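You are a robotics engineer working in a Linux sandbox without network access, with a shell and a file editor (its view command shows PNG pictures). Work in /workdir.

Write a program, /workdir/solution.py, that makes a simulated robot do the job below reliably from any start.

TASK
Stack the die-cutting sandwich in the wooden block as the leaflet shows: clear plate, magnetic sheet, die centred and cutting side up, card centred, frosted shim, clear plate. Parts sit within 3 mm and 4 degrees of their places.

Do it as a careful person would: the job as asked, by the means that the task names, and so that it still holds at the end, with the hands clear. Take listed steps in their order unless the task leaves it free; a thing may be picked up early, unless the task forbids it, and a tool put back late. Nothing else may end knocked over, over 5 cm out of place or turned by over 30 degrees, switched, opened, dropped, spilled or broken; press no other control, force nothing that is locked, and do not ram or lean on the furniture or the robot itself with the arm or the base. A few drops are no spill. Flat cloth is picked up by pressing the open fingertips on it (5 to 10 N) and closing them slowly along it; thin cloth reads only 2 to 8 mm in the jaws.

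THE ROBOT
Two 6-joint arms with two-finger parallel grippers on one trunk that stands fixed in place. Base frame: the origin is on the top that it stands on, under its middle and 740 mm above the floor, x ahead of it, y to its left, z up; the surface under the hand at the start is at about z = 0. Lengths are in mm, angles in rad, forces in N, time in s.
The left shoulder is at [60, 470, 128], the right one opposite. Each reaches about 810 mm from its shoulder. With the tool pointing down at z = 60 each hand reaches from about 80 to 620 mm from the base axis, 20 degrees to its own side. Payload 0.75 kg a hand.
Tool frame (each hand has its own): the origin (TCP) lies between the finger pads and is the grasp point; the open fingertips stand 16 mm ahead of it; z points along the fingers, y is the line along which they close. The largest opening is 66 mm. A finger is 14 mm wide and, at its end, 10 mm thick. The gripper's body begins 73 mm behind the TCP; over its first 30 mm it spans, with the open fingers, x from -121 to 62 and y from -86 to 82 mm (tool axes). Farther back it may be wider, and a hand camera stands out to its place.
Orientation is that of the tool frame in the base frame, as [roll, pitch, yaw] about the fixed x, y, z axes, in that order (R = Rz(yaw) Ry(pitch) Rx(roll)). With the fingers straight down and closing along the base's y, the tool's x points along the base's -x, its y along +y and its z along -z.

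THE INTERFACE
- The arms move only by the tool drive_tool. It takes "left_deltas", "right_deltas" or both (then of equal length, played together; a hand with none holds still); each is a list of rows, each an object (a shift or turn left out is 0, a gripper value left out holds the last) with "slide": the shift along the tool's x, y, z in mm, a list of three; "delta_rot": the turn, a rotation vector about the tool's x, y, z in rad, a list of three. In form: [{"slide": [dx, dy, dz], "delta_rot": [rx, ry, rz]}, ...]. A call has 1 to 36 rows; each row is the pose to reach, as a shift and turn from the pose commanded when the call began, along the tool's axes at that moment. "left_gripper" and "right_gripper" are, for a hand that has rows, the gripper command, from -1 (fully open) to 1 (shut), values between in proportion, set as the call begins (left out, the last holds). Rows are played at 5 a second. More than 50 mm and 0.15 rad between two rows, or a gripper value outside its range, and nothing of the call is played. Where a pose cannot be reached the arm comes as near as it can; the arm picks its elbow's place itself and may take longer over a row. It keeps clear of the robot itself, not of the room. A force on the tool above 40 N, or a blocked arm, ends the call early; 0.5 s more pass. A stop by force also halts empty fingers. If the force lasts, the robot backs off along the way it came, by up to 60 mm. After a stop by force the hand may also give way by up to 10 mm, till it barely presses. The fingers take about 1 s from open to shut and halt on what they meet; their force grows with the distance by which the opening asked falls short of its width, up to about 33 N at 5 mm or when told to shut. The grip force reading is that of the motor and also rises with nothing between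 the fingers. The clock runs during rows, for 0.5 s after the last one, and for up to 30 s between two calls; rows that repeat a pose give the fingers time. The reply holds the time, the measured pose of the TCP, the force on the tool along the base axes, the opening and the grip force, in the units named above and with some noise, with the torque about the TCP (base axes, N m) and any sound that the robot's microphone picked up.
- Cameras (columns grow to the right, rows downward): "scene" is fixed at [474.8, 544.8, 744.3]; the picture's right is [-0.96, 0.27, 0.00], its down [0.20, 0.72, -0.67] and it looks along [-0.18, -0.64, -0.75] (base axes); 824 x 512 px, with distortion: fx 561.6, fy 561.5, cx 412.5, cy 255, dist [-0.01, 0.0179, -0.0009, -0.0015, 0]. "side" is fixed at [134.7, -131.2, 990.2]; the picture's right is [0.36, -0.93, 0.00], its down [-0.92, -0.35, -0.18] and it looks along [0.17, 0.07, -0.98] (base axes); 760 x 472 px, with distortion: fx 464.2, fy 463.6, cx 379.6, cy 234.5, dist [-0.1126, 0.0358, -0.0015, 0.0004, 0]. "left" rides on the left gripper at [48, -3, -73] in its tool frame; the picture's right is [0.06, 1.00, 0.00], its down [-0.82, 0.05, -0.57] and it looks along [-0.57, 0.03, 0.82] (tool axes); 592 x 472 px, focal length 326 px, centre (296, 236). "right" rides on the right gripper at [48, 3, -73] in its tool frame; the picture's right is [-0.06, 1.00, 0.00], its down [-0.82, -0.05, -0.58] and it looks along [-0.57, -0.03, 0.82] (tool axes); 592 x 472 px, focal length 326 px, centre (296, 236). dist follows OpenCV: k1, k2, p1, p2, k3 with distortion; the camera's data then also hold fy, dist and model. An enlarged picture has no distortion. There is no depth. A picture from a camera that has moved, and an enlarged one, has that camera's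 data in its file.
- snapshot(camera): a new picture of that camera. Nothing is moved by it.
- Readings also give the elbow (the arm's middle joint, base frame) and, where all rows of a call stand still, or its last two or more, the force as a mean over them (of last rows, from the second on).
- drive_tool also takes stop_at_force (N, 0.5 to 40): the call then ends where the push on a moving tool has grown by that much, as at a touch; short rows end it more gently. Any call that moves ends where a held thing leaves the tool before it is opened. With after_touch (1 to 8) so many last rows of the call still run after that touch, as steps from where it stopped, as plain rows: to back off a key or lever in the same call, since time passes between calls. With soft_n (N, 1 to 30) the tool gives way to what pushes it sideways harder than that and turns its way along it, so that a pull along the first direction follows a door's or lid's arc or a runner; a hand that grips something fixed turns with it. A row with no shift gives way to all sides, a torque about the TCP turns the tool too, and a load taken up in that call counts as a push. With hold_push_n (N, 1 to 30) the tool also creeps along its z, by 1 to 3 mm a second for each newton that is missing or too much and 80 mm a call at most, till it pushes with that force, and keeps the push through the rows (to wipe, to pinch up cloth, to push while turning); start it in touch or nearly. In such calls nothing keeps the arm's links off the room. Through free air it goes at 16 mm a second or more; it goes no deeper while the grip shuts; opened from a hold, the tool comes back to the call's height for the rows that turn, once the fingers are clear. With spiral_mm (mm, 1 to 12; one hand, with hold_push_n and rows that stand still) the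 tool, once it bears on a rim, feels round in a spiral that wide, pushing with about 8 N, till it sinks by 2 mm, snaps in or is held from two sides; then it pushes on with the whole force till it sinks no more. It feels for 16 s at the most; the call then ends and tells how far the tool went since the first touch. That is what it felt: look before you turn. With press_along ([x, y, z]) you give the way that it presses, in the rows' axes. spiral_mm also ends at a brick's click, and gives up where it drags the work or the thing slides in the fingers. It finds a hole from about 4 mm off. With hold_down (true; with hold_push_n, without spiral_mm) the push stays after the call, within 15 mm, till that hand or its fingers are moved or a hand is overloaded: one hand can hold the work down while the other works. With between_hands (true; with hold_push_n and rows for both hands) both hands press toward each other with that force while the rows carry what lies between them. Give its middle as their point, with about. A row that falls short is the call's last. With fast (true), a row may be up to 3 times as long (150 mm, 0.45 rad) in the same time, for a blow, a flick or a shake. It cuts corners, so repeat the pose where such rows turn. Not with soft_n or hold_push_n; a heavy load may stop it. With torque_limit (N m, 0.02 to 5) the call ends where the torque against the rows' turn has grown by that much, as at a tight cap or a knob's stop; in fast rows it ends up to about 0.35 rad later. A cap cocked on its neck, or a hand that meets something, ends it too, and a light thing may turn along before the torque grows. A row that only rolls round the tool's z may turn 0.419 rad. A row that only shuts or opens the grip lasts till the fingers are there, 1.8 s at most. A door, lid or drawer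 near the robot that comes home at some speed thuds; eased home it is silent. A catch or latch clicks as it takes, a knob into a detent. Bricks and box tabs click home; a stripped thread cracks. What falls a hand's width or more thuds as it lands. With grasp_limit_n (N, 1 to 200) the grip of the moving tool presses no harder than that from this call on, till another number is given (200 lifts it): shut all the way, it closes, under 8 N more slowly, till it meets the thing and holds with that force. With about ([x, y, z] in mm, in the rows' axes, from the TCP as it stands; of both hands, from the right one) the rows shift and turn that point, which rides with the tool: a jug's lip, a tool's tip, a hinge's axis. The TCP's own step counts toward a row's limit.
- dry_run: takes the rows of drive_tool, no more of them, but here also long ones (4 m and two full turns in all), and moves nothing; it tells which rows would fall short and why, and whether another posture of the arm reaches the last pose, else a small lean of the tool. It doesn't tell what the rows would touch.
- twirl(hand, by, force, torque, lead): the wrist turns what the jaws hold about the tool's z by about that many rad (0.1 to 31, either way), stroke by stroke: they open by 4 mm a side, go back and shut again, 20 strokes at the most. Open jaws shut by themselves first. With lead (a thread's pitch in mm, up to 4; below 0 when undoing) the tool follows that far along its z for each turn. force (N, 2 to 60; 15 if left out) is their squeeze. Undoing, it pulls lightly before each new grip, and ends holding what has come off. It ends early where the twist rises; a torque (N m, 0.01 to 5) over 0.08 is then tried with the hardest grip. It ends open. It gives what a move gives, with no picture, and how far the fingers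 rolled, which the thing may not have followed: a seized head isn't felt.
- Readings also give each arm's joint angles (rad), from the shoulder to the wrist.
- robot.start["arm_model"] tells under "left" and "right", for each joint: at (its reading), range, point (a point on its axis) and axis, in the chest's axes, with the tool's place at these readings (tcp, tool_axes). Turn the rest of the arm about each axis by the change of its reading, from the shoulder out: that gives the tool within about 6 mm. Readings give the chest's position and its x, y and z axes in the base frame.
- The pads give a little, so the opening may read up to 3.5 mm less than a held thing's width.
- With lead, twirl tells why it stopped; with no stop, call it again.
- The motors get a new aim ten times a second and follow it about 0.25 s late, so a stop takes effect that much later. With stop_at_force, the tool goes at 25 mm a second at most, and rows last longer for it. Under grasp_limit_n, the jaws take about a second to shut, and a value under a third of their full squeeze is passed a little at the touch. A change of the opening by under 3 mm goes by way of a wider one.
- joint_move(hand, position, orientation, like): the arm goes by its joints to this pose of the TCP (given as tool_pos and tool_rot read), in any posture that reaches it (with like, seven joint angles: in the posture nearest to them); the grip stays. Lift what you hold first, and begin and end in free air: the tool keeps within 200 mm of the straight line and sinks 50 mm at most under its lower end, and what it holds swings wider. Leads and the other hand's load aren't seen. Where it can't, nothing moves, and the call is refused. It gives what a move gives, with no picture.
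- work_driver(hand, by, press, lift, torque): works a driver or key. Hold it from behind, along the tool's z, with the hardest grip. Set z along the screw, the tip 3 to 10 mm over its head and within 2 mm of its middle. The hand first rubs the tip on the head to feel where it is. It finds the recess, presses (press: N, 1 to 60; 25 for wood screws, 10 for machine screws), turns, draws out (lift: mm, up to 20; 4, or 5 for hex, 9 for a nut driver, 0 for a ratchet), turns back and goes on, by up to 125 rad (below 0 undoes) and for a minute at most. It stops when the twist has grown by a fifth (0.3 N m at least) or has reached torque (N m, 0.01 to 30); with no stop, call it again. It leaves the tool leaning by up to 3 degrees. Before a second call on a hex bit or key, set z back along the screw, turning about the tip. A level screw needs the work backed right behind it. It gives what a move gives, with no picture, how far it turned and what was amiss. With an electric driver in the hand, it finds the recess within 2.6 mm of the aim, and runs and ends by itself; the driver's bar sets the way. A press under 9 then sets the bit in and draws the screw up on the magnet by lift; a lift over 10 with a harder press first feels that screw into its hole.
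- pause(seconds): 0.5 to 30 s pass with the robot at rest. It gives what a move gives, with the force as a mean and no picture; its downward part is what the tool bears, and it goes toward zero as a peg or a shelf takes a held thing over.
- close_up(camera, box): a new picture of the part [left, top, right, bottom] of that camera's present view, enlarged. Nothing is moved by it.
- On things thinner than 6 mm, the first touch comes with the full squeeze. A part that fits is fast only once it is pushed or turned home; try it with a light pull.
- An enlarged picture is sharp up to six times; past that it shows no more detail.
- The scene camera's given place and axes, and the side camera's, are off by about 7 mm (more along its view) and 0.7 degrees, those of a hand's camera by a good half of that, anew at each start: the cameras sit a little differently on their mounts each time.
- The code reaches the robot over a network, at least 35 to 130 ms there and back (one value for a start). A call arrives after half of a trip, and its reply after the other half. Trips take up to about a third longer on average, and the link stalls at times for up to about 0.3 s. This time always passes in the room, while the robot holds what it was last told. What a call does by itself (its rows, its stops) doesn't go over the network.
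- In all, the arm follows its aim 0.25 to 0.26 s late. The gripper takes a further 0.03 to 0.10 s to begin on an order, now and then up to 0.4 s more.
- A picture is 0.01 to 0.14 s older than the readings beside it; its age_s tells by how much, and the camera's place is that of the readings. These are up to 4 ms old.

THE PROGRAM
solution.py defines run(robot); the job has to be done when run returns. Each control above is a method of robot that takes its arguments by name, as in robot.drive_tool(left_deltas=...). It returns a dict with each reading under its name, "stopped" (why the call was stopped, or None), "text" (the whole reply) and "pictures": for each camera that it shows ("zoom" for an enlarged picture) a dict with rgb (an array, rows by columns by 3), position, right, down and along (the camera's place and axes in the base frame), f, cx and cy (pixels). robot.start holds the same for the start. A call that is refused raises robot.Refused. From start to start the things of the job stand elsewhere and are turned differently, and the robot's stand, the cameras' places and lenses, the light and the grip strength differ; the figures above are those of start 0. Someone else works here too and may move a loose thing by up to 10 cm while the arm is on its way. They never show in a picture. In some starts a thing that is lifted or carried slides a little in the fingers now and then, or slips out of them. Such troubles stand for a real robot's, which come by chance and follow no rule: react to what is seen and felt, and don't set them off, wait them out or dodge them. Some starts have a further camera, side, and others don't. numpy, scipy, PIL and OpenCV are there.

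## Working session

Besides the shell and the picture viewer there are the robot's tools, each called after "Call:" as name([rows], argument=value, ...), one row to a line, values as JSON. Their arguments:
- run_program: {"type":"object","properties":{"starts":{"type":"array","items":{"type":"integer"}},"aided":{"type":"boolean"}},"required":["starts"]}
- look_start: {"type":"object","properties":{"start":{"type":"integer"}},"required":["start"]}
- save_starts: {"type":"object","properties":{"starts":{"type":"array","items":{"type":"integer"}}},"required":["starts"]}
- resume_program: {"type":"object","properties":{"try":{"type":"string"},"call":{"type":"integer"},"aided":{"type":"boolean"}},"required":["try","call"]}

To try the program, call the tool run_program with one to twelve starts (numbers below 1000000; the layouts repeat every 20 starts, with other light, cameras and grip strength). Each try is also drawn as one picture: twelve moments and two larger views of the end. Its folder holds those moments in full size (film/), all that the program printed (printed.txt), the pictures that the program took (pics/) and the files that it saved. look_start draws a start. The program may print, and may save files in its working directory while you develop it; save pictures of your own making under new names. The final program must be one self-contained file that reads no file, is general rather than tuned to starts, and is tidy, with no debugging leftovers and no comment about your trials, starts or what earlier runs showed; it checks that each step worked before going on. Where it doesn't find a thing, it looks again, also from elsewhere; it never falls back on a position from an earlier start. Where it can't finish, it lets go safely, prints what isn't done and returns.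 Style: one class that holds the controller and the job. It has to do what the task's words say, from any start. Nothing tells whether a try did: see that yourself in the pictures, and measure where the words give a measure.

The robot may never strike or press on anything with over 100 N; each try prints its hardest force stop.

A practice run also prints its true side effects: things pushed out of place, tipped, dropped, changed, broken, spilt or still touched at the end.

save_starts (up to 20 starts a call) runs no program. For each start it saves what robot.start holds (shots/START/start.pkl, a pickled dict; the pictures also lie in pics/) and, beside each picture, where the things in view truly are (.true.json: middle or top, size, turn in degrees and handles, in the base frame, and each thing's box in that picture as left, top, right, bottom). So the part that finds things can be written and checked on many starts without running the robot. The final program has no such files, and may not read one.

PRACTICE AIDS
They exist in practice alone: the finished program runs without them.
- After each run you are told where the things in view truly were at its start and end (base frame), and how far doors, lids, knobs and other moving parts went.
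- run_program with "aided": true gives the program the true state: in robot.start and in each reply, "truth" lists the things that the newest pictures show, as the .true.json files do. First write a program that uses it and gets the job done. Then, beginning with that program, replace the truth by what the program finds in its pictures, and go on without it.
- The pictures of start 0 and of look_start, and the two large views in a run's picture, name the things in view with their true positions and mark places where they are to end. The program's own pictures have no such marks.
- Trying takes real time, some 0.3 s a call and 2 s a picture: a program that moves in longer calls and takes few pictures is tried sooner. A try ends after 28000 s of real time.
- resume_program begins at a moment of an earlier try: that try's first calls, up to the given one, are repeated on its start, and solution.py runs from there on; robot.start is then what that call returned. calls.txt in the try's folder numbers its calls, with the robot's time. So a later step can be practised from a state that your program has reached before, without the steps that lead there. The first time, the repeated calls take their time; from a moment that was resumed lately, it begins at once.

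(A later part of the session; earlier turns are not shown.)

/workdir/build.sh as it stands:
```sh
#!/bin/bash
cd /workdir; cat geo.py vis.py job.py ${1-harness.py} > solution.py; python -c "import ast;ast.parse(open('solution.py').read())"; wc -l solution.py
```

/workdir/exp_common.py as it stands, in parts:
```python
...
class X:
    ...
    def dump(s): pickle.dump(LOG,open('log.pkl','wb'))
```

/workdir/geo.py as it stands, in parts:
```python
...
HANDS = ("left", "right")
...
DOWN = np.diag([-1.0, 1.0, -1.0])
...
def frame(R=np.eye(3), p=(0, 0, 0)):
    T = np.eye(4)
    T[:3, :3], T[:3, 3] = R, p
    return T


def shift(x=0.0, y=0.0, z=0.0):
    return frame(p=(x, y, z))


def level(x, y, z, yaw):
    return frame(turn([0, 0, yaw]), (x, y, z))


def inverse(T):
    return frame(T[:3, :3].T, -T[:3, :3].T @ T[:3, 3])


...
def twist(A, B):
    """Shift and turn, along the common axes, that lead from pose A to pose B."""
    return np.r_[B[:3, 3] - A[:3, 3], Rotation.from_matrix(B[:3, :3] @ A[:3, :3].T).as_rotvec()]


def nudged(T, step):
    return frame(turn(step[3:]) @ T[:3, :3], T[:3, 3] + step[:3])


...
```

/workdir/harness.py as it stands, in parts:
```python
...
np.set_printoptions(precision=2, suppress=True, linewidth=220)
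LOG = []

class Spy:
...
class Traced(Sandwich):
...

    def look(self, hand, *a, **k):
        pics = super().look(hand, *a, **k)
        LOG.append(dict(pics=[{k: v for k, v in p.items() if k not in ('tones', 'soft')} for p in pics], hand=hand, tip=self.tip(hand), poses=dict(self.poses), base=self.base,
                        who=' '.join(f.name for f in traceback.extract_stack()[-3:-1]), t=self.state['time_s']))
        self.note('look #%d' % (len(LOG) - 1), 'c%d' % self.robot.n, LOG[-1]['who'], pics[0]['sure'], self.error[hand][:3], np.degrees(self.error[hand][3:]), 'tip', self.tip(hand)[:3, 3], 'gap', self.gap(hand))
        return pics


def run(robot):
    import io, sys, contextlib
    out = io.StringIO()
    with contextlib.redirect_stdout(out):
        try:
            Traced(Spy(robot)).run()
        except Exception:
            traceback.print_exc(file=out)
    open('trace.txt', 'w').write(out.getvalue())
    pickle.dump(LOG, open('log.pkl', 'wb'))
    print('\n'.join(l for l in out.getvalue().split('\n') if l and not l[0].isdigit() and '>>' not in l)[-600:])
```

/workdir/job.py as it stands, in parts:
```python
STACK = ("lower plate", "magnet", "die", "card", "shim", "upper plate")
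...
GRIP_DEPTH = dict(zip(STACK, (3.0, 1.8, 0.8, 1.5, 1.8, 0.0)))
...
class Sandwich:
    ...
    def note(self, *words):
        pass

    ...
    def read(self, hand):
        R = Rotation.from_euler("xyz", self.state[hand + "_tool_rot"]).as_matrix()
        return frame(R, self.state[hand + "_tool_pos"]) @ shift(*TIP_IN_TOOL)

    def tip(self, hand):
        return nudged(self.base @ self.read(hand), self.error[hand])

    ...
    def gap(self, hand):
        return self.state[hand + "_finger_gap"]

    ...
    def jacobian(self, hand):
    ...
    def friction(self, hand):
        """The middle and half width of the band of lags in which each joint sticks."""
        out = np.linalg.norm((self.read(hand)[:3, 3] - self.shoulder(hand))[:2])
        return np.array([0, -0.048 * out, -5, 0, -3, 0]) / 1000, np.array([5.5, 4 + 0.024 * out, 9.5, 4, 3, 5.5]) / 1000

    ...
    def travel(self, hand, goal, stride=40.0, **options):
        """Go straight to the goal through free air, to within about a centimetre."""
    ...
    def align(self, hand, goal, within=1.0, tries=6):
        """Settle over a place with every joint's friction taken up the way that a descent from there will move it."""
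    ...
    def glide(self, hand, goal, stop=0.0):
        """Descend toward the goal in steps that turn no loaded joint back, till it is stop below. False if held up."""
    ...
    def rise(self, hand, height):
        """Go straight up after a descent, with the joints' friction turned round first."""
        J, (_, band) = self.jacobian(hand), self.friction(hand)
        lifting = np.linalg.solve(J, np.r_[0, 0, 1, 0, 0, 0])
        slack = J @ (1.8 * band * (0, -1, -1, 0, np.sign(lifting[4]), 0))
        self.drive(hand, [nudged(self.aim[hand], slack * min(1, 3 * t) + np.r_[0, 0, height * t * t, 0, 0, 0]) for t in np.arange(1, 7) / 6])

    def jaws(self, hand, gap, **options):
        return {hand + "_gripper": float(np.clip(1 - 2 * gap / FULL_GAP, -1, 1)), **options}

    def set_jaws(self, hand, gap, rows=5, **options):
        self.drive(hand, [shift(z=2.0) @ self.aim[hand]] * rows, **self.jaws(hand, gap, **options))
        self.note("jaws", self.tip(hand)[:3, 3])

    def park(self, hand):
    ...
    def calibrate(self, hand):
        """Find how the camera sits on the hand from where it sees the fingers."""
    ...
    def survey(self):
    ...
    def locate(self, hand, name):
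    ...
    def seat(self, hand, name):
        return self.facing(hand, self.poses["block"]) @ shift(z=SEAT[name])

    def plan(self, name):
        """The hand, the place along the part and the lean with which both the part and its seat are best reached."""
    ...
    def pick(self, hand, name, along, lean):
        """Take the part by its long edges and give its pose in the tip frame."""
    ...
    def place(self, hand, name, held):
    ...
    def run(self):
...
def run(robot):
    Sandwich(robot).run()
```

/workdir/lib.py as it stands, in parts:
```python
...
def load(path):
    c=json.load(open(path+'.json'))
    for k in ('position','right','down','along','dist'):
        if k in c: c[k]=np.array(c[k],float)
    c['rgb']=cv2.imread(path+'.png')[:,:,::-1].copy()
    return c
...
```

```bash
cd /workdir && python - <<'E'
s=open('harness.py').read()
s=s.replace('''    def look(self, hand, *a, **k):''','''    def keep(self):
        import copy
        STATES[self.robot.n] = copy.deepcopy({k: v for k, v in self.__dict__.items() if k not in ('robot', 'state')})
        STATES[self.robot.n]['state'] = {k: v for k, v in self.state.items() if k not in ('pictures', 'text', 'truth')}

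    def drive(self, *a, **k):
        try:
            return super().drive(*a, **k)
        finally:
            self.keep()

    def look(self, hand, *a, **k):''')
s=s.replace("LOG = []","LOG, STATES, RESUME = [], {}, None")
s=s.replace('''            Traced(Spy(robot)).run()
''','''            if RESUME:
                x = Traced.__new__(Traced); x.__dict__.update(pickle.loads(RESUME)); x.robot = Spy(robot)
                if 'left_tool_pos' in robot.start: x.state = robot.start
                experiment(x)
            else:
                Traced(Spy(robot)).run()
''')
s=s.replace("    pickle.dump(LOG, open('log.pkl', 'wb'))\n","    pickle.dump(LOG, open('log.pkl', 'wb'))\n    pickle.dump(STATES, open('states.pkl', 'wb'))\n")
open('harness.py','w').write(s)
E
cat > resume.sh <<'E'
#!/bin/bash
# usage: resume.sh run call expfile
cd /workdir; cat geo.py vis.py job.py harness.py $3 > solution.py
python - <<P >> solution.py
import pickle
S=pickle.load(open('runs/$1/states.pkl','rb')); print('\nRESUME =',pickle.dumps(S[$2]))
P
E
chmod +x resume.sh
cat > stop_die.py <<'E'


def _run(self):
    for hand in HANDS:
        self.calibrate(hand)
    self.survey()
    self.locate('right', 'block')
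    for name in STACK[:2]:
        hand, along, lean = self.plan(name)
        self.locate(hand, name)
        self.place(hand, name, self.pick(hand, name, along, lean))
    self.park('right')
    self.locate('left', 'block')
    self.locate('left', 'die')
    self.travel('left', self.tip('left'))
Traced.run = _run
E
cat geo.py vis.py job.py harness.py stop_die.py > solution.py
```

```text
(no output)
```

Call:
run_program(starts=[18], aided=true)

```text
start 18: the program ran to its end; ended at 128 s after 92 calls; force stops 0; side effects: none; picture: runs/017_start18/film.png
truly, at the start (base frame, mm): lay-up block middle [225.0, 70.0, 31.0], turned -90.0 degrees; narrow cutting plate middle [195.0, 280.0, 19.0], turned -90.0 degrees; narrow magnetic sheet middle [325.0, -140.0, 18.0], turned -90.0 degrees; snowflake die middle [345.0, 130.0, 18.0], turned -90.0 degrees; card panel middle [345.0, 25.0, 18.0], turned -90.0 degrees; narrow frosted shim middle [325.0, 280.0, 18.0], turned -90.0 degrees; narrow cutting plate middle [195.0, -140.0, 19.0], turned -90.0 degrees; green project board middle [270.0, 70.0, 9.0], turned -90.0 degrees; sandwich leaflet middle [541.0, 96.0, 133.0], turned -91.0 degrees
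truly, at the end (base frame, mm): lay-up block middle [225.0, 70.0, 31.0], turned -90.0 degrees; narrow cutting plate middle [195.0, 280.0, 19.0], turned -90.0 degrees; narrow magnetic sheet middle [225.0, 70.0, 39.0], turned -90.0 degrees; snowflake die middle [345.0, 130.0, 18.0], turned -90.0 degrees; card panel middle [345.0, 25.0, 18.0], turned -90.0 degrees; narrow frosted shim middle [325.0, 280.0, 18.0], turned -90.0 degrees; narrow cutting plate middle [225.0, 71.0, 37.0], turned -90.0 degrees; green project board middle [270.0, 70.0, 9.0], turned -90.0 degrees; sandwich leaflet middle [541.0, 96.0, 133.0], turned -91.0 degrees; black project board middle [335.0, 400.0, -225.0], turned -90.0 degrees
```

```bash
cd /workdir && cat > e1.py <<'E'


def experiment(x):
    h = 'left'
    GRIP_DEPTH['die'] = -1.2
    held = x.pick(h, 'die', 0, 0)
    print('held', held[:3, 3])
    goal = x.seat(h, 'die') @ inverse(held)
    x.travel(h, shift(z=28) @ goal); x.look(h)
    x.align(h, shift(z=16) @ goal); x.look(h)
    x.glide(h, goal, stop=3.0); x.look(h)
    def step(dz):
        x.drive(h, [shift(z=dz) @ x.aim[h]] * 2); x.note('step', dz, twist(goal, x.tip(h))[:3], x.state[h + '_force'], x.gap(h))
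    for k in range(6):
        if x.tip(h)[2, 3] < goal[2, 3] + 0.2: break
        step(-0.6)
    x.look(h, goal[:3, 3])
    x.set_jaws(h, 48); x.look(h, goal[:3, 3])
    for k in range(3):
        x.set_jaws(h, 0, rows=8, grasp_limit_n=8); x.note('regrip', x.gap(h))
        x.rise(h, 1.0 * k); x.note('risen', twist(goal, x.tip(h))[:3]); x.look(h, goal[:3, 3])
        x.set_jaws(h, 48); x.look(h, goal[:3, 3])
        x.rise(h, 10); x.align(h, shift(z=12) @ goal, 2); x.glide(h, goal)
E
./resume.sh 017_start18 92 e1.py
```

```text
(no output)
```

Call:
resume_program(try="017_start18", call=92, aided=true)

```text
start 18: the program ran to its end; ended at 216 s after 78 calls; force stops 0; side effects: narrow magnet is still touched; picture: runs/018_start18/film.png
truly, at the start (base frame, mm): lay-up block middle [225.0, 70.0, 31.0], turned -90.0 degrees; narrow cutting plate middle [195.0, 280.0, 19.0], turned -90.0 degrees; narrow magnetic sheet middle [325.0, -140.0, 18.0], turned -90.0 degrees; snowflake die middle [345.0, 130.0, 18.0], turned -90.0 degrees; card panel middle [345.0, 25.0, 18.0], turned -90.0 degrees; narrow frosted shim middle [325.0, 280.0, 18.0], turned -90.0 degrees; narrow cutting plate middle [195.0, -140.0, 19.0], turned -90.0 degrees; green project board middle [270.0, 70.0, 9.0], turned -90.0 degrees; sandwich leaflet middle [541.0, 96.0, 133.0], turned -91.0 degrees
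truly, at the end (base frame, mm): lay-up block middle [225.0, 70.0, 31.0], turned -90.0 degrees; narrow cutting plate middle [195.0, 280.0, 19.0], turned -90.0 degrees; narrow magnetic sheet middle [225.0, 70.0, 38.0], turned -91.0 degrees; snowflake die middle [231.0, 51.0, 40.0], turned -103.0 degrees; card panel middle [345.0, 25.0, 18.0], turned -90.0 degrees; narrow frosted shim middle [325.0, 280.0, 18.0], turned -90.0 degrees; narrow cutting plate middle [225.0, 70.0, 36.0], turned -90.0 degrees; green project board middle [270.0, 70.0, 9.0], turned -90.0 degrees; sandwich leaflet middle [541.0, 96.0, 133.0], turned -91.0 degrees; black project board middle [335.0, 400.0, -225.0], turned -90.0 degrees
held [-0.11  0.11  0.74]
```

```bash
cd /workdir && grep -v "align\|glide" runs/018_start18/trace.txt | cut -c1-150
```

```text
      >> 1 drive_tool block (225.0, 70.0, 31.0, -90.0, 0)
      >> 1 drive_tool sheet (1.0 -1.0) z [38.0, 39.0] yaw 0 tilt 0
      >> 1 drive_tool plate (0.0 0.0) z [35.0, 38.0] yaw 1 tilt 0
132 look #0 c2 experiment pick True [ 2.91  1.77 -0.14] [ 0.74 -0.26  0.34] tip [77.99 61.23 47.11] gap 53.9
132 hover die [75.05 60.13  8.  ] 0.88
137 look #1 c5 experiment pick True [2.64 1.69 0.01] [ 0.73 -0.2   0.17] tip [74.13 60.31 22.08] gap 53.9
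143 jaws [74.06 60.62  8.8 ]
143 look #2 c12 experiment pick True [ 2.59  1.76 -0.05] [ 0.72 -0.15  0.18] tip [74.01 60.69  8.75] gap 41.0
143 shut die [74.1  60.59  8.  ] 0.74 41.0 [-0.11  0.11 -0.46 -0.01 -0.01 -0.  ]
held [-0.11  0.11  0.74]
149 look #3 c16 run experiment True [3.76 1.1  0.18] [ 0.69 -0.45  0.33] tip [-41.46   2.    64.21] gap 40.4
156 look #4 c20 run experiment True [3.55 1.18 0.22] [ 0.73 -0.43  0.19] tip [-44.82   0.23  47.81] gap 40.4
      >> 22 drive_tool die (0.0 0.0) z [46.0, 48.0] yaw -15 tilt 1
      >> 23 drive_tool die (0.0 0.0) z [43.0, 46.0] yaw -15 tilt 1
      >> 24 drive_tool die (0.0 0.0) z [42.0, 44.0] yaw -15 tilt 1
160 look #5 c25 run experiment True [3.4  0.99 0.15] [ 0.67 -0.42  0.18] tip [-45.16   0.26  33.95] gap 40.4
      >> 26 drive_tool die (0.0 0.0) z [41.0, 44.0] yaw -15 tilt 0
161 step -0.6 [-0.27  0.03  2.8 ] [0.7, -0.9, 1.6] 40.4
162 step -0.6 [-0.37 -0.06  2.7 ] [0.1, 0.4, 1.6] 40.4
      >> 28 drive_tool sheet (-0.0 -1.0) z [38.0, 39.0] yaw 0 tilt 0
      >> 28 drive_tool die (0.0 0.0) z [39.0, 42.0] yaw -15 tilt 1
      >> 28 drive_tool plate (0.0 0.0) z [35.0, 38.0] yaw 1 tilt 0
163 step -0.6 [-0.07 -0.38  1.3 ] [0.9, -0.6, 2.1] 40.4
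      >> 29 drive_tool die (0.0 0.0) z [39.0, 42.0] yaw -15 tilt 1
164 step -0.6 [-0.17 -0.27  1.1 ] [1.0, -0.7, 2.4] 40.4
      >> 30 drive_tool die (-0.0 -1.0) z [39.0, 42.0] yaw -15 tilt 1
165 step -0.6 [-0.67 -0.36  0.3 ] [-0.3, -0.7, 1.8] 40.4
      >> 31 drive_tool die (-0.0 -1.0) z [39.0, 41.0] yaw -15 tilt 0
166 step -0.6 [-0.67 -0.38  0.  ] [1.6, -1.3, 1.7] 40.4
166 look #6 c33 run experiment True [3.59 1.15 0.32] [ 0.71 -0.43  0.23] tip [-45.46   0.12  30.92] gap 40.4
      >> 34 drive_tool sheet (0.0 0.0) z [38.0, 39.0] yaw 0 tilt 0
      >> 34 drive_tool die (0.0 0.0) z [39.0, 41.0] yaw -16 tilt 0
      >> 34 drive_tool plate (0.0 1.0) z [35.0, 38.0] yaw 0 tilt 0
168 jaws [-48.03  -0.05  30.92]
168 look #7 c36 run experiment True [3.41 1.04 0.29] [ 0.74 -0.4   0.23] tip [-48.22  -0.16  30.89] gap 48.0
      >> 37 drive_tool sheet (0.0 0.0) z [38.0, 39.0] yaw 0 tilt 0
      >> 37 drive_tool die (-1.0 -3.0) z [39.0, 41.0] yaw -15 tilt 0
      >> 37 drive_tool plate (0.0 0.0) z [35.0, 38.0] yaw -1 tilt 0
171 jaws [-48.19   1.42  32.1 ]
171 regrip 39.9
      >> 38 drive_tool die (2.0 -1.0) z [44.0, 47.0] yaw -15 tilt 1
172 risen [-1.4  -1.22  7.04]
172 look #8 c40 run experiment True [3.69 0.98 0.06] [ 0.64 -0.46  0.27] tip [-46.1   -0.95  37.56] gap 39.9
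      >> 41 drive_tool sheet (0.0 0.0) z [38.0, 39.0] yaw 0 tilt 0
      >> 41 drive_tool die (4.0 -0.0) z [39.0, 41.0] yaw -16 tilt 0
      >> 41 drive_tool plate (0.0 0.0) z [35.0, 38.0] yaw -1 tilt 0
174 jaws [-45.76  -1.45  39.54]
174 look #9 c43 run experiment True [3.61 0.98 0.2 ] [ 0.75 -0.42  0.26] tip [-45.84  -1.45  39.68] gap 48.4
      >> 48 drive_tool sheet (0.0 0.0) z [38.0, 39.0] yaw 0 tilt 0
      >> 48 drive_tool plate (0.0 0.0) z [35.0, 38.0] yaw -1 tilt 0
      >> 50 drive_tool plate (0.0 1.0) z [35.0, 38.0] yaw -1 tilt 0
      >> 51 drive_tool sheet (0.0 1.0) z [38.0, 39.0] yaw 0 tilt 0
      >> 51 drive_tool die (2.0 1.0) z [39.0, 44.0] yaw -16 tilt 3
      >> 51 drive_tool plate (0.0 1.0) z [35.0, 38.0] yaw 0 tilt 0
187 jaws [-44.2    3.75  31.54]
187 regrip 40.3
      >> 52 drive_tool sheet (0.0 1.0) z [38.0, 39.0] yaw 0 tilt 0
      >> 52 drive_tool die (6.0 3.0) z [46.0, 51.0] yaw -16 tilt 3
      >> 52 drive_tool plate (0.0 1.0) z [35.0, 38.0] yaw 0 tilt 0
189 risen [ 2.87 -0.84  7.64]
      >> 53 snapshot die (6.0 3.0) z [46.0, 51.0] yaw -16 tilt 3
189 look #10 c54 run experiment True [3.55 0.98 0.15] [ 0.69 -0.44  0.25] tip [-42.18  -0.5   38.34] gap 40.3
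      >> 55 drive_tool die (7.0 3.0) z [39.0, 41.0] yaw -16 tilt 0
191 jaws [-41.95  -1.27  40.13]
191 look #11 c57 run experiment True [3.61 1.21 0.16] [ 0.69 -0.41  0.25] tip [-41.89  -1.04  40.14] gap 48.0
      >> 64 drive_tool sheet (0.0 1.0) z [38.0, 39.0] yaw 0 tilt 0
      >> 64 drive_tool plate (0.0 1.0) z [35.0, 38.0] yaw 0 tilt 0
      >> 65 drive_tool sheet (-0.0 -1.0) z [38.0, 39.0] yaw 0 tilt 0
      >> 65 drive_tool die (8.0 -0.0) z [39.0, 42.0] yaw -15 tilt 1
      >> 65 drive_tool plate (0.0 0.0) z [35.0, 38.0] yaw 0 tilt 0
203 jaws [-44.37   1.49  31.  ]
203 regrip 40.1
      >> 66 drive_tool sheet (1.0 -1.0) z [38.0, 39.0] yaw 0 tilt 0
      >> 66 drive_tool die (11.0 1.0) z [46.0, 49.0] yaw -15 tilt 1
      >> 66 drive_tool plate (0.0 0.0) z [35.0, 38.0] yaw 0 tilt 0
205 risen [ 0.93 -2.87  7.21]
      >> 67 snapshot die (12.0 1.0) z [46.0, 49.0] yaw -15 tilt 1
205 look #12 c68 run experiment True [3.52 1.1  0.15] [ 0.66 -0.5   0.29] tip [-44.15  -2.64  37.94] gap 40.1
      >> 69 drive_tool sheet (0.0 0.0) z [38.0, 39.0] yaw 0 tilt 0
      >> 69 drive_tool die (17.0 5.0) z [39.0, 41.0] yaw -13 tilt 0
207 jaws [-44.73  -1.39  39.95]
207 look #13 c71 run experiment True [3.58 0.91 0.15] [ 0.67 -0.36  0.25] tip [-44.67  -1.58  39.96] gap 48.0
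      >> 78 drive_tool sheet (0.0 0.0) z [38.0, 39.0] yaw -1 tilt 0
      >> 78 drive_tool die (19.0 6.0) z [39.0, 41.0] yaw -13 tilt 0
      >> 78 drive_tool plate (0.0 0.0) z [35.0, 38.0] yaw 0 tilt 0
```

```bash
cd /workdir && for r in 010 011 012; do echo "== $r"; sed -n '/^def run/,$p' runs/${r}_start10/solution.py | tail -n +6 | cut -c1-190; cut -c1-170 runs/${r}_start10/printed.txt | head -24; done
```

```text
== 010
        x.aim[h]=frame(DOWN,p)@shift(*TIP_IN_TOOL)
    h='right'
    for P in ((225,70,90),):
        G=level(*P,np.pi/2)@frame(DOWN)
        x.travel(h,G)
        def rec(tag):
            t=twist(G,x.read(h)); LOG.append((P,tag,t,x.state[h+'_joint angles'],x.state['time_s'],x.state[h+'_force'],x.state[h+'_ft_torque']))
        rec('arrive')
        x.state=robot.pause(seconds=30); rec('pause')
        for a in (0.1,0.3,0.6,1.2,2.5):
            for k in range(10):
                x.drive(h,[shift(x=a*(k%2))@G]); rec('x%.1f'%a)
        for k in range(10):
            x.drive(h,[shift(x=a)@G for a in (0.6,1.2,1.8,2.4,2.0,1.6,1.2,0.8,0.4,0.2,0.1,0.05,0)]); rec('ramp')
        for k in range(10):
            x.drive(h,[G@level(0,0,0,0.004*(k%2))]); rec('roll')
        for k in range(16):
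            x.drive(h,[shift(y=0.1*(k+1))@G]); rec('y')
    pickle.dump(LOG,open('log.pkl','wb'))
== 011
        x.aim[h]=frame(DOWN,p)@shift(*TIP_IN_TOOL)
    h='left'; rng=np.random.default_rng(0)
    for P in ((225,70,90),):
        G=level(*P,-np.pi/2)@frame(DOWN)
        x.travel(h,G); J=x.jacobian(h)
        def rec(tag):
            LOG.append(dict(tag=tag,G=G,aim=x.aim[h],read=x.read(h),J=x.jacobian(h),state={k:v for k,v in x.state.items() if k.startswith(h) or k=='time_s'}))
        rec('arrive')
        x.state=robot.pause(seconds=20); rec('pause'); print(x.state['text'])
        for k in range(40):
            A=nudged(G,np.r_[rng.normal(0,1.5,3),0,0,0]); x.drive(h,[A]*4); rec('trans')
        print(x.state['text'])
        for k in range(60):
            A=nudged(G,J@(rng.normal(0,1,6)*[5,10,8,8,4,5]*1e-3)); x.drive(h,[A]*4); rec('joint')
        for k in range(40):
            A=nudged(G,J@(rng.normal(0,1,6)*[5,10,8,8,4,5]*1e-3)); x.drive(h,[nudged(A,np.array([0,0,6,0,0,0.])),A,A,A,A]); rec('kick')
        for k in range(30):
            A=nudged(G,J[:,4]*1e-3*(k if k<12 else 24-k)); x.drive(h,[A]*4); rec('pitch')
    pickle.dump(LOG,open('log.pkl','wb'))
time_s: 29.0
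left_tool_pos: [225.0, 70.7, 98.1]
left_tool_rot: [-3.134, -0.021, 1.574]
left_force: [-0.1, 2.2, 0.2]
left_mean force: [-1.47, 4.03, -0.44]
left_ft_torque: [-0.04, 0.0, -0.02]
left_finger_gap: 66.1
left_gripper_force: 0.1
left_joint angles: [1.18, 0.325, 0.0, 1.569, -0.002, 1.271, -0.387]
left_elbow: [118.8, 330.3, 391.5]
right_tool_pos: [248.9, -399.9, 216.2]
right_tool_rot: [-3.136, -0.016, 3.14]
right_force: [0.9, 0.5, 0.1]
right_mean force: [1.57, 1.22, 0.69]
right_ft_torque: [0.01, 0.01, -0.03]
right_finger_gap: 66.0
right_gripper_force: 0.0
right_joint angles: [0.356, -0.513, 0.0, 2.093, 0.0, 1.58, 0.356]
right_elbow: [-30.7, -502.6, 418.0]
chest position: [0.3, -0.0, 128.0]
chest axes: [[1.0, 0.0, 0.0], [0.0, 1.0, 0.0], [0.0, 0.0, 1.0]]
time_s: 85.9
left_tool_pos: [222.9, 69.9, 97.6]
left_tool_rot: [-3.133, -0.03, 1.569]
== 012
        x.aim[h]=frame(DOWN,p)@shift(*TIP_IN_TOOL)
    h='left'; rng=np.random.default_rng(0)
    for P in ((225,70,90),):
        G=level(*P,-np.pi/2)@frame(DOWN)
        x.travel(h,G); J=x.jacobian(h)
        def rec(tag):
            LOG.append(dict(tag=tag,G=G,aim=x.aim[h],read=x.read(h),J=x.jacobian(h),state={k:v for k,v in x.state.items() if k.startswith(h) or k=='time_s'}))
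        rec('arrive')
        x.state=robot.pause(seconds=25); rec('pause')
        seq=list(range(0,14,2))+list(range(14,-6,-2))+list(range(-6,2,2))
        for tag,kick in (('none',None),('roll12',J[:,5]*0.012),('roll30',J[:,5]*0.03),('arm12',(J[:,1]+J[:,2])*0.006),('roll100',J[:,5]*0.1)):
            for c in seq:
                A=nudged(G,J[:,4]*1e-3*c); x.drive(h,([] if kick is None else [nudged(A,kick)])+[A]*2); rec(tag)
    pickle.dump(LOG,open('log.pkl','wb'))
```

```bash
cd /workdir && cat > e2.py <<'E'


def experiment(x):
    h = 'left'; rng = np.random.default_rng(0); DATA = []
    drive = x.drive
    def logged(hand, aims, **k):
        drive(hand, aims, **k); DATA.append(dict(tag=TAG[0], aim=x.aim[h], read=x.read(h), J=x.jacobian(h), q=x.state[h + '_joint angles'], t=x.state['time_s']))
    x.drive = logged; TAG = ['']
    for P in ((-45, 0, 70), (75, -45, 40)):
        G0 = level(*P, -np.pi / 2) @ frame(DOWN)
        x.travel(h, shift(z=15) @ G0)
        for opt in 'ABCDE':
            E = []
            for k in range(5):
                G = shift(*rng.normal(0, 1, 3)) @ G0
                TAG[0] = 'align'; x.align(h, shift(z=15) @ G, 1.5, 3); TAG[0] = 'glide'; x.glide(h, G); TAG[0] = opt
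                a = x.tip(h); J = x.jacobian(h); band = x.friction(h)[1]; aim = x.aim[h]
                g = x.jaws(h, 40 if x.gap(h) > 48 else 56)
                if opt == 'A': g = {}
                if opt == 'C': aim = nudged(aim, -J @ (band * (0, .7, .7, 0, -.7, 0)))
                if opt == 'D': aim = shift(z=1.0) @ aim
                if opt == 'E': aim = nudged(aim, -J @ (band * (0, .5, 0, 0, 0, 0)))
                x.drive(h, [aim] * 4, **g)
                E.append(np.r_[twist(G, a)[:3], twist(a, x.tip(h))[:3], np.linalg.solve(J, twist(a, x.tip(h))) * 1000])
            print(P, opt); print(np.array(E))
    pickle.dump(DATA, open('data.pkl', 'wb'))
E
./resume.sh 017_start18 92 e2.py
```

```text
(no output)
```

Call:
resume_program(try="017_start18", call=92, aided=true)

```text
start 18: the program crashed; ended at 414 s after 209 calls; force stops 0; side effects: none; picture: runs/019_start18/film.png
truly, at the start (base frame, mm): lay-up block middle [225.0, 70.0, 31.0], turned -90.0 degrees; narrow cutting plate middle [195.0, 280.0, 19.0], turned -90.0 degrees; narrow magnetic sheet middle [325.0, -140.0, 18.0], turned -90.0 degrees; snowflake die middle [345.0, 130.0, 18.0], turned -90.0 degrees; card panel middle [345.0, 25.0, 18.0], turned -90.0 degrees; narrow frosted shim middle [325.0, 280.0, 18.0], turned -90.0 degrees; narrow cutting plate middle [195.0, -140.0, 19.0], turned -90.0 degrees; green project board middle [270.0, 70.0, 9.0], turned -90.0 degrees; sandwich leaflet middle [541.0, 96.0, 133.0], turned -91.0 degrees
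truly, at the end (base frame, mm): lay-up block middle [225.0, 70.0, 31.0], turned -90.0 degrees; narrow cutting plate middle [195.0, 280.0, 19.0], turned -90.0 degrees; narrow magnetic sheet middle [224.0, 69.0, 39.0], turned -90.0 degrees; snowflake die middle [345.0, 130.0, 18.0], turned -90.0 degrees; card panel middle [345.0, 25.0, 18.0], turned -90.0 degrees; narrow frosted shim middle [325.0, 280.0, 18.0], turned -90.0 degrees; narrow cutting plate middle [225.0, 70.0, 37.0], turned -89.0 degrees; green project board middle [270.0, 70.0, 9.0], turned -90.0 degrees; sandwich leaflet middle [541.0, 96.0, 133.0], turned -91.0 degrees
Traceback (most recent call last):
  File "solution.py", line 883, in run
    pickle.dump(STATES, open('states.pkl', 'wb'))
    ~~~~~~~~~~~^^^^^^^^^^^^^^^^^^^^^^^^^^^^^^^^^^
AttributeError: Can't get local object 'experiment.<locals>.logged'
```

```bash
cd /workdir && grep -v "align\|glide\|>>" runs/019_start18/trace.txt | cut -c1-150
```

```text
(-45, 0, 70) A
[[ 0.99  0.29 -0.33 -0.2   0.2  -0.3   0.25 -0.5   1.82 -0.   -1.32  0.25]
 [ 0.45  0.27 -0.24 -0.1   0.1  -0.2   0.12 -0.2   1.01 -0.   -0.81  0.12]
 [ 0.14  0.11 -0.49 -0.13  0.13 -0.49 -0.38  1.78 -0.97  1.15  1.81 -0.76]
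 [ 1.43  0.21  0.07 -0.1   0.1  -0.3   0.12 -0.08  1.19  0.   -1.1   0.12]
 [-0.22 -0.01 -0.75 -0.1   0.   -0.2   0.21  0.11  0.54 -0.   -0.65  0.21]]
(-45, 0, 70) B
[[ -0.07  -0.39  -0.08   0.05   0.2   -0.4   -1.74   0.73   0.28   3.15   0.2   -2.77]
 [  0.8    0.54  -0.06  -0.98   0.55  -0.99  -0.21   1.53   1.16   3.86   2.06  -0.47]
 [  0.19   0.35   0.06  -0.05   0.2   -0.3   -1.52   0.5    0.28   3.13   0.42  -2.54]
 [ -0.26  -0.2    0.04  -0.14   0.08  -1.1   -1.82   1.17   2.09   4.53  -2.69 -11.34]
 [  0.05   0.47  -0.42  -1.13   0.63  -2.08   2.42   4.64   0.24  -1.23   3.27   2.82]]
(-45, 0, 70) C
[[-0.33 -0.02 -0.43 -0.89  1.42  0.82 -0.79 -0.14 -2.67  3.16 11.54 -0.85]
 [ 0.48  0.31  0.25 -0.74  1.32  1.12  0.28 -0.72 -2.83  0.33 11.23  0.16]
 [-0.04  0.69 -0.38 -0.15  1.05  0.01 -1.5  -0.53  0.8   1.94  3.72 -2.13]
 [-0.32  0.11  0.29  0.12  0.81  0.82 -1.95  2.59 -6.84  2.16 12.61 -2.71]
 [ 0.53 -0.18  0.13 -0.47 -0.53 -0.41  2.   -0.35  1.97 -1.16 -4.24  2.38]]
(-45, 0, 70) D
[[-0.59  0.62  0.27  0.53 -0.97 -0.31 -0.11  0.73 -0.07 -0.38 -5.13  0.02]
 [ 0.03  0.29 -0.16 -0.16  0.52 -0.4  -1.84  0.45  0.71  3.73  1.37 -3.08]
 [ 0.62  0.5  -0.26  0.22  0.96 -0.59 -2.93  1.95 -0.9   3.48  4.63 -3.09]
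 [ 0.11  0.17  0.28  0.05  0.17 -0.31 -2.01 -0.59  1.95  3.77 -2.1  -3.24]
 [ 0.45  0.31 -0.34  0.42  0.96 -0.89 -3.28  2.49 -0.67  3.32  3.78 -3.37]]
(-45, 0, 70) E
[[ 0.39 -0.24 -0.03  0.06  0.53 -0.69 -1.56  1.3   0.45  2.12  1.24 -2.24]
 [-0.1  -0.03  0.05 -0.41  0.09 -0.8   0.61 -0.47  3.56  0.36 -4.02  2.48]
 [ 0.43  0.12  0.05 -0.4  -0.4  -0.8   1.21  1.54  0.46 -0.01 -2.01  1.21]
 [ 0.15  0.32 -0.88 -0.21 -0.2  -0.3   0.61  0.66  0.04 -0.03 -0.71  2.62]
 [-0.99  0.64 -0.2  -0.42  0.   -0.5   0.35  0.34  1.23  1.16 -1.13 -0.02]]
Traceback (most recent call last):
  File "solution.py", line 876, in run
    experiment(x)
    ~~~~~~~~~~^^^
  File "solution.py", line 900, in experiment
    self.drive(hand, [nudged(aim, -J @ (sense * band * back)) for back in (2.8, 2.8, 2.8, 1.4, 0.7, 0.3, 0, 0)])
    ~~~~~~~~~~^^^^^^^^^^^^^^^^^^^^^^^^^^^^^^^^^^^^^^^^^^^^^^^^^^^^^^^^^^^^^^^^^^^^^^^^^^^^^^^^^^^^^^^^^^^^^^^^^^
  File "solution.py", line 891, in logged
    drive(hand, aims, **k); DATA.append(dict(tag=TAG[0], aim=x.aim[h], read=x.read(h), J=x.jacobian(h), q=x.state[h + '_joint angles'], t=x.state['tim
    ~~~~~^^^^^^^^^^^^^^^^^
  File "solution.py", line 856, in drive
    return super().drive(*a, **k)
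           ~~~~~~~~~~~~~^^^^^^^^^
  File "solution.py", line 538, in drive
    self.state = self.robot.drive_tool(**{hand + "_deltas": rows}, **options)
                 ~~~~~~~~~~~~~~~~~~~~~^^^^^^^^^^^^^^^^^^^^^^^^^^^^^^^^^^^^^^^
  File "solution.py", line 822, in call
    r = getattr(self.robot, name)(**k)
Refused: row 1 steps farther than a row can; nothing moved
```

```bash
cd /workdir && grep -B3 -A3 "^Traceback" runs/019_start18/trace.txt | cut -c1-150; sed -n 1,40p runs/019_start18/trace.txt | cut -c1-150; cat runs/019_start18/calls.txt | tail -3
```

```text
410 glide [-0.07 -0.08 -6.57] [-0.03 -0.08 -0.13] [ 4.82  4.05 14.57  1.61 -7.73  2.33]
412 glide [ 0.62  0.52 -2.37] [-0.03 -0.08 -0.02] [ 3.25  3.16 13.11  1.62 -5.37  2.75]
412 glide [ 0.74  0.5  -0.07] [-0.08 -0.15 -0.02] [-5.9   1.11 13.41  1.2  -5.08 -6.32]
Traceback (most recent call last):
  File "solution.py", line 876, in run
    experiment(x)
    ~~~~~~~~~~^^^
134 align 0 [-0.03  2.05 -5.81] [ 1.12  0.55 -0.14] [3.11 7.87 3.14 5.54 2.76 0.15]
136 align 1 [ 0.72 -0.06  0.24] [ 0.03 -0.08  0.27] [2.33 8.98 0.98 3.93 3.81 4.56]
136 glide [  0.72  -0.06 -14.76] [ 0.03 -0.08  0.27] [2.33 8.98 0.98 3.93 3.81 4.56]
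137 glide [  0.02  -0.59 -10.47] [-0.08 -0.08  0.27] [-6.7   9.99  1.93  4.78  0.02 -4.76]
138 glide [-1.48  0.44 -5.36] [ 0.03 -0.08  0.27] [-4.01  7.73  4.96  3.94  1.1  -1.88]
139 glide [-1.28 -0.09 -4.17] [-0.08 -0.08  0.27] [ 3.36  7.75 10.18  4.7  -5.99  5.23]
140 glide [-1.19 -0.39 -1.37] [-0.08 -0.08  0.39] [ 5.38  7.26  8.43  4.73 -3.77  9.21]
141 glide [-0.99 -0.29  0.33] [-0.08 -0.08  0.39] [ 6.87  6.65  7.97  4.69 -2.7  10.71]
145 align 0 [-1.2   2.11 -6.58] [ 1.35  0.72 -0.03] [ 4.93 10.38  1.73  6.67  6.53  3.85]
147 align 1 [-0.25 -0.23 -0.75] [-0.2   0.15 -0.01] [ 3.7  11.07  3.85 10.92  1.49  0.82]
147 glide [ -0.25  -0.23 -15.75] [-0.2   0.15 -0.01] [ 3.7  11.07  3.85 10.92  1.49  0.82]
148 glide [  0.59   0.02 -10.16] [-0.37  0.03 -0.13] [ 2.58  8.81  5.25 10.28 -1.21 -2.26]
149 glide [ 1.02  0.59 -5.75] [-0.14 -0.08 -0.24] [ -6.57  10.89   4.18   6.87   0.73 -12.49]
150 glide [-0.05 -0.38 -2.26] [-0.37 -0.19 -0.13] [-5.13  8.59  5.57  6.39 -2.79 -8.96]
151 glide [-0.95  0.36 -0.75] [-0.26 -0.19 -0.13] [-3.48  7.2   6.97  5.59 -0.94 -7.08]
152 glide [-0.45 -0.28  0.24] [-0.37 -0.19 -0.13] [ 3.62  7.54  5.62  6.38 -1.78 -0.23]
155 align 0 [-0.31  2.13 -5.96] [ 1.12  0.72 -0.03] [2.28 8.34 2.72 8.33 3.88 0.69]
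157 align 1 [-0.33 -0.   -0.11] [-0.08  0.03  0.04] [2.34 8.27 3.64 9.65 1.92 0.74]
157 glide [ -0.33  -0.01 -15.11] [-0.08  0.03  0.04] [2.34 8.27 3.64 9.65 1.92 0.74]
158 glide [  0.06   0.09 -10.81] [-0.08  0.03  0.16] [ 1.91  9.07  4.88  9.69 -0.13  2.18]
159 glide [ 0.16  0.69 -5.21] [-0.08  0.03  0.16] [1.17 6.89 6.11 9.75 0.81 1.28]
160 glide [-0.33 -0.21 -2.81] [-0.08  0.03  0.04] [-6.19  7.94  5.27  9.83  0.62 -8.17]
161 glide [-0.12 -1.14 -1.22] [-0.2  -0.02  0.1 ] [ 3.21  9.44  2.33  9.6  -0.17  2.25]
162 glide [-0.12 -0.94 -0.92] [-0.2  -0.02  0.1 ] [ 3.92 11.06  3.09  9.6  -2.54  2.94]
163 glide [-0.13 -0.11  0.49] [-0.08  0.03  0.1 ] [ 3.89 10.53  2.16  9.77  1.14  2.82]
167 align 0 [ 0.37  1.58 -6.91] [ 1.23  0.61 -0.26] [ 2.5  12.42 -0.04  5.87  3.6  -2.31]
169 align 1 [0.87 0.57 0.93] [-0.2  -0.21  0.16] [ 1.19  9.01  2.14  3.65  0.35 -0.57]
169 glide [  0.87   0.58 -14.07] [-0.2  -0.21  0.16] [ 1.19  9.01  2.14  3.65  0.35 -0.57]
170 glide [-1.33 -0.22 -9.37] [-0.2  -0.21  0.16] [-4.44  8.77  3.58  3.61 -0.81 -6.25]
171 glide [-1.63  0.08 -4.77] [-0.2  -0.21  0.16] [ 3.04  7.14  6.37  3.6  -1.99  1.2 ]
172 glide [-1.43 -0.22 -2.67] [-0.2  -0.21  0.16] [ 5.26  7.13  7.41  3.6  -3.02  3.39]
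173 glide [-1.03 -0.74 -1.47] [-0.26 -0.21  0.16] [ 2.24  7.95  6.68  4.03 -4.02  0.22]
174 glide [-1.43 -0.22 -0.07] [-0.2  -0.21  0.16] [ 4.81  7.19  7.47  3.61 -3.14  2.91]
178 align 0 [-0.7   1.99 -6.31] [ 0.89  0.61 -0.02] [ 3.39  5.59  8.11  8.05 -3.28  2.  ]
180 align 1 [ 0.49  0.09 -0.74] [ 0.2  -0.08 -0.13] [ 3.5   9.56  5.17  5.51 -1.48  0.08]
180 glide [  0.49   0.09 -15.74] [ 0.2  -0.08 -0.13] [ 3.5   9.56  5.17  5.51 -1.48  0.08]
181 glide [  0.51  -0.14 -10.54] [ 0.09 -0.15 -0.13] [ -6.62   8.93   5.47   5.27  -3.43 -10.02]
298 411.5 s drive_tool
299 412.4 s drive_tool
300 413.8 s drive_tool
```

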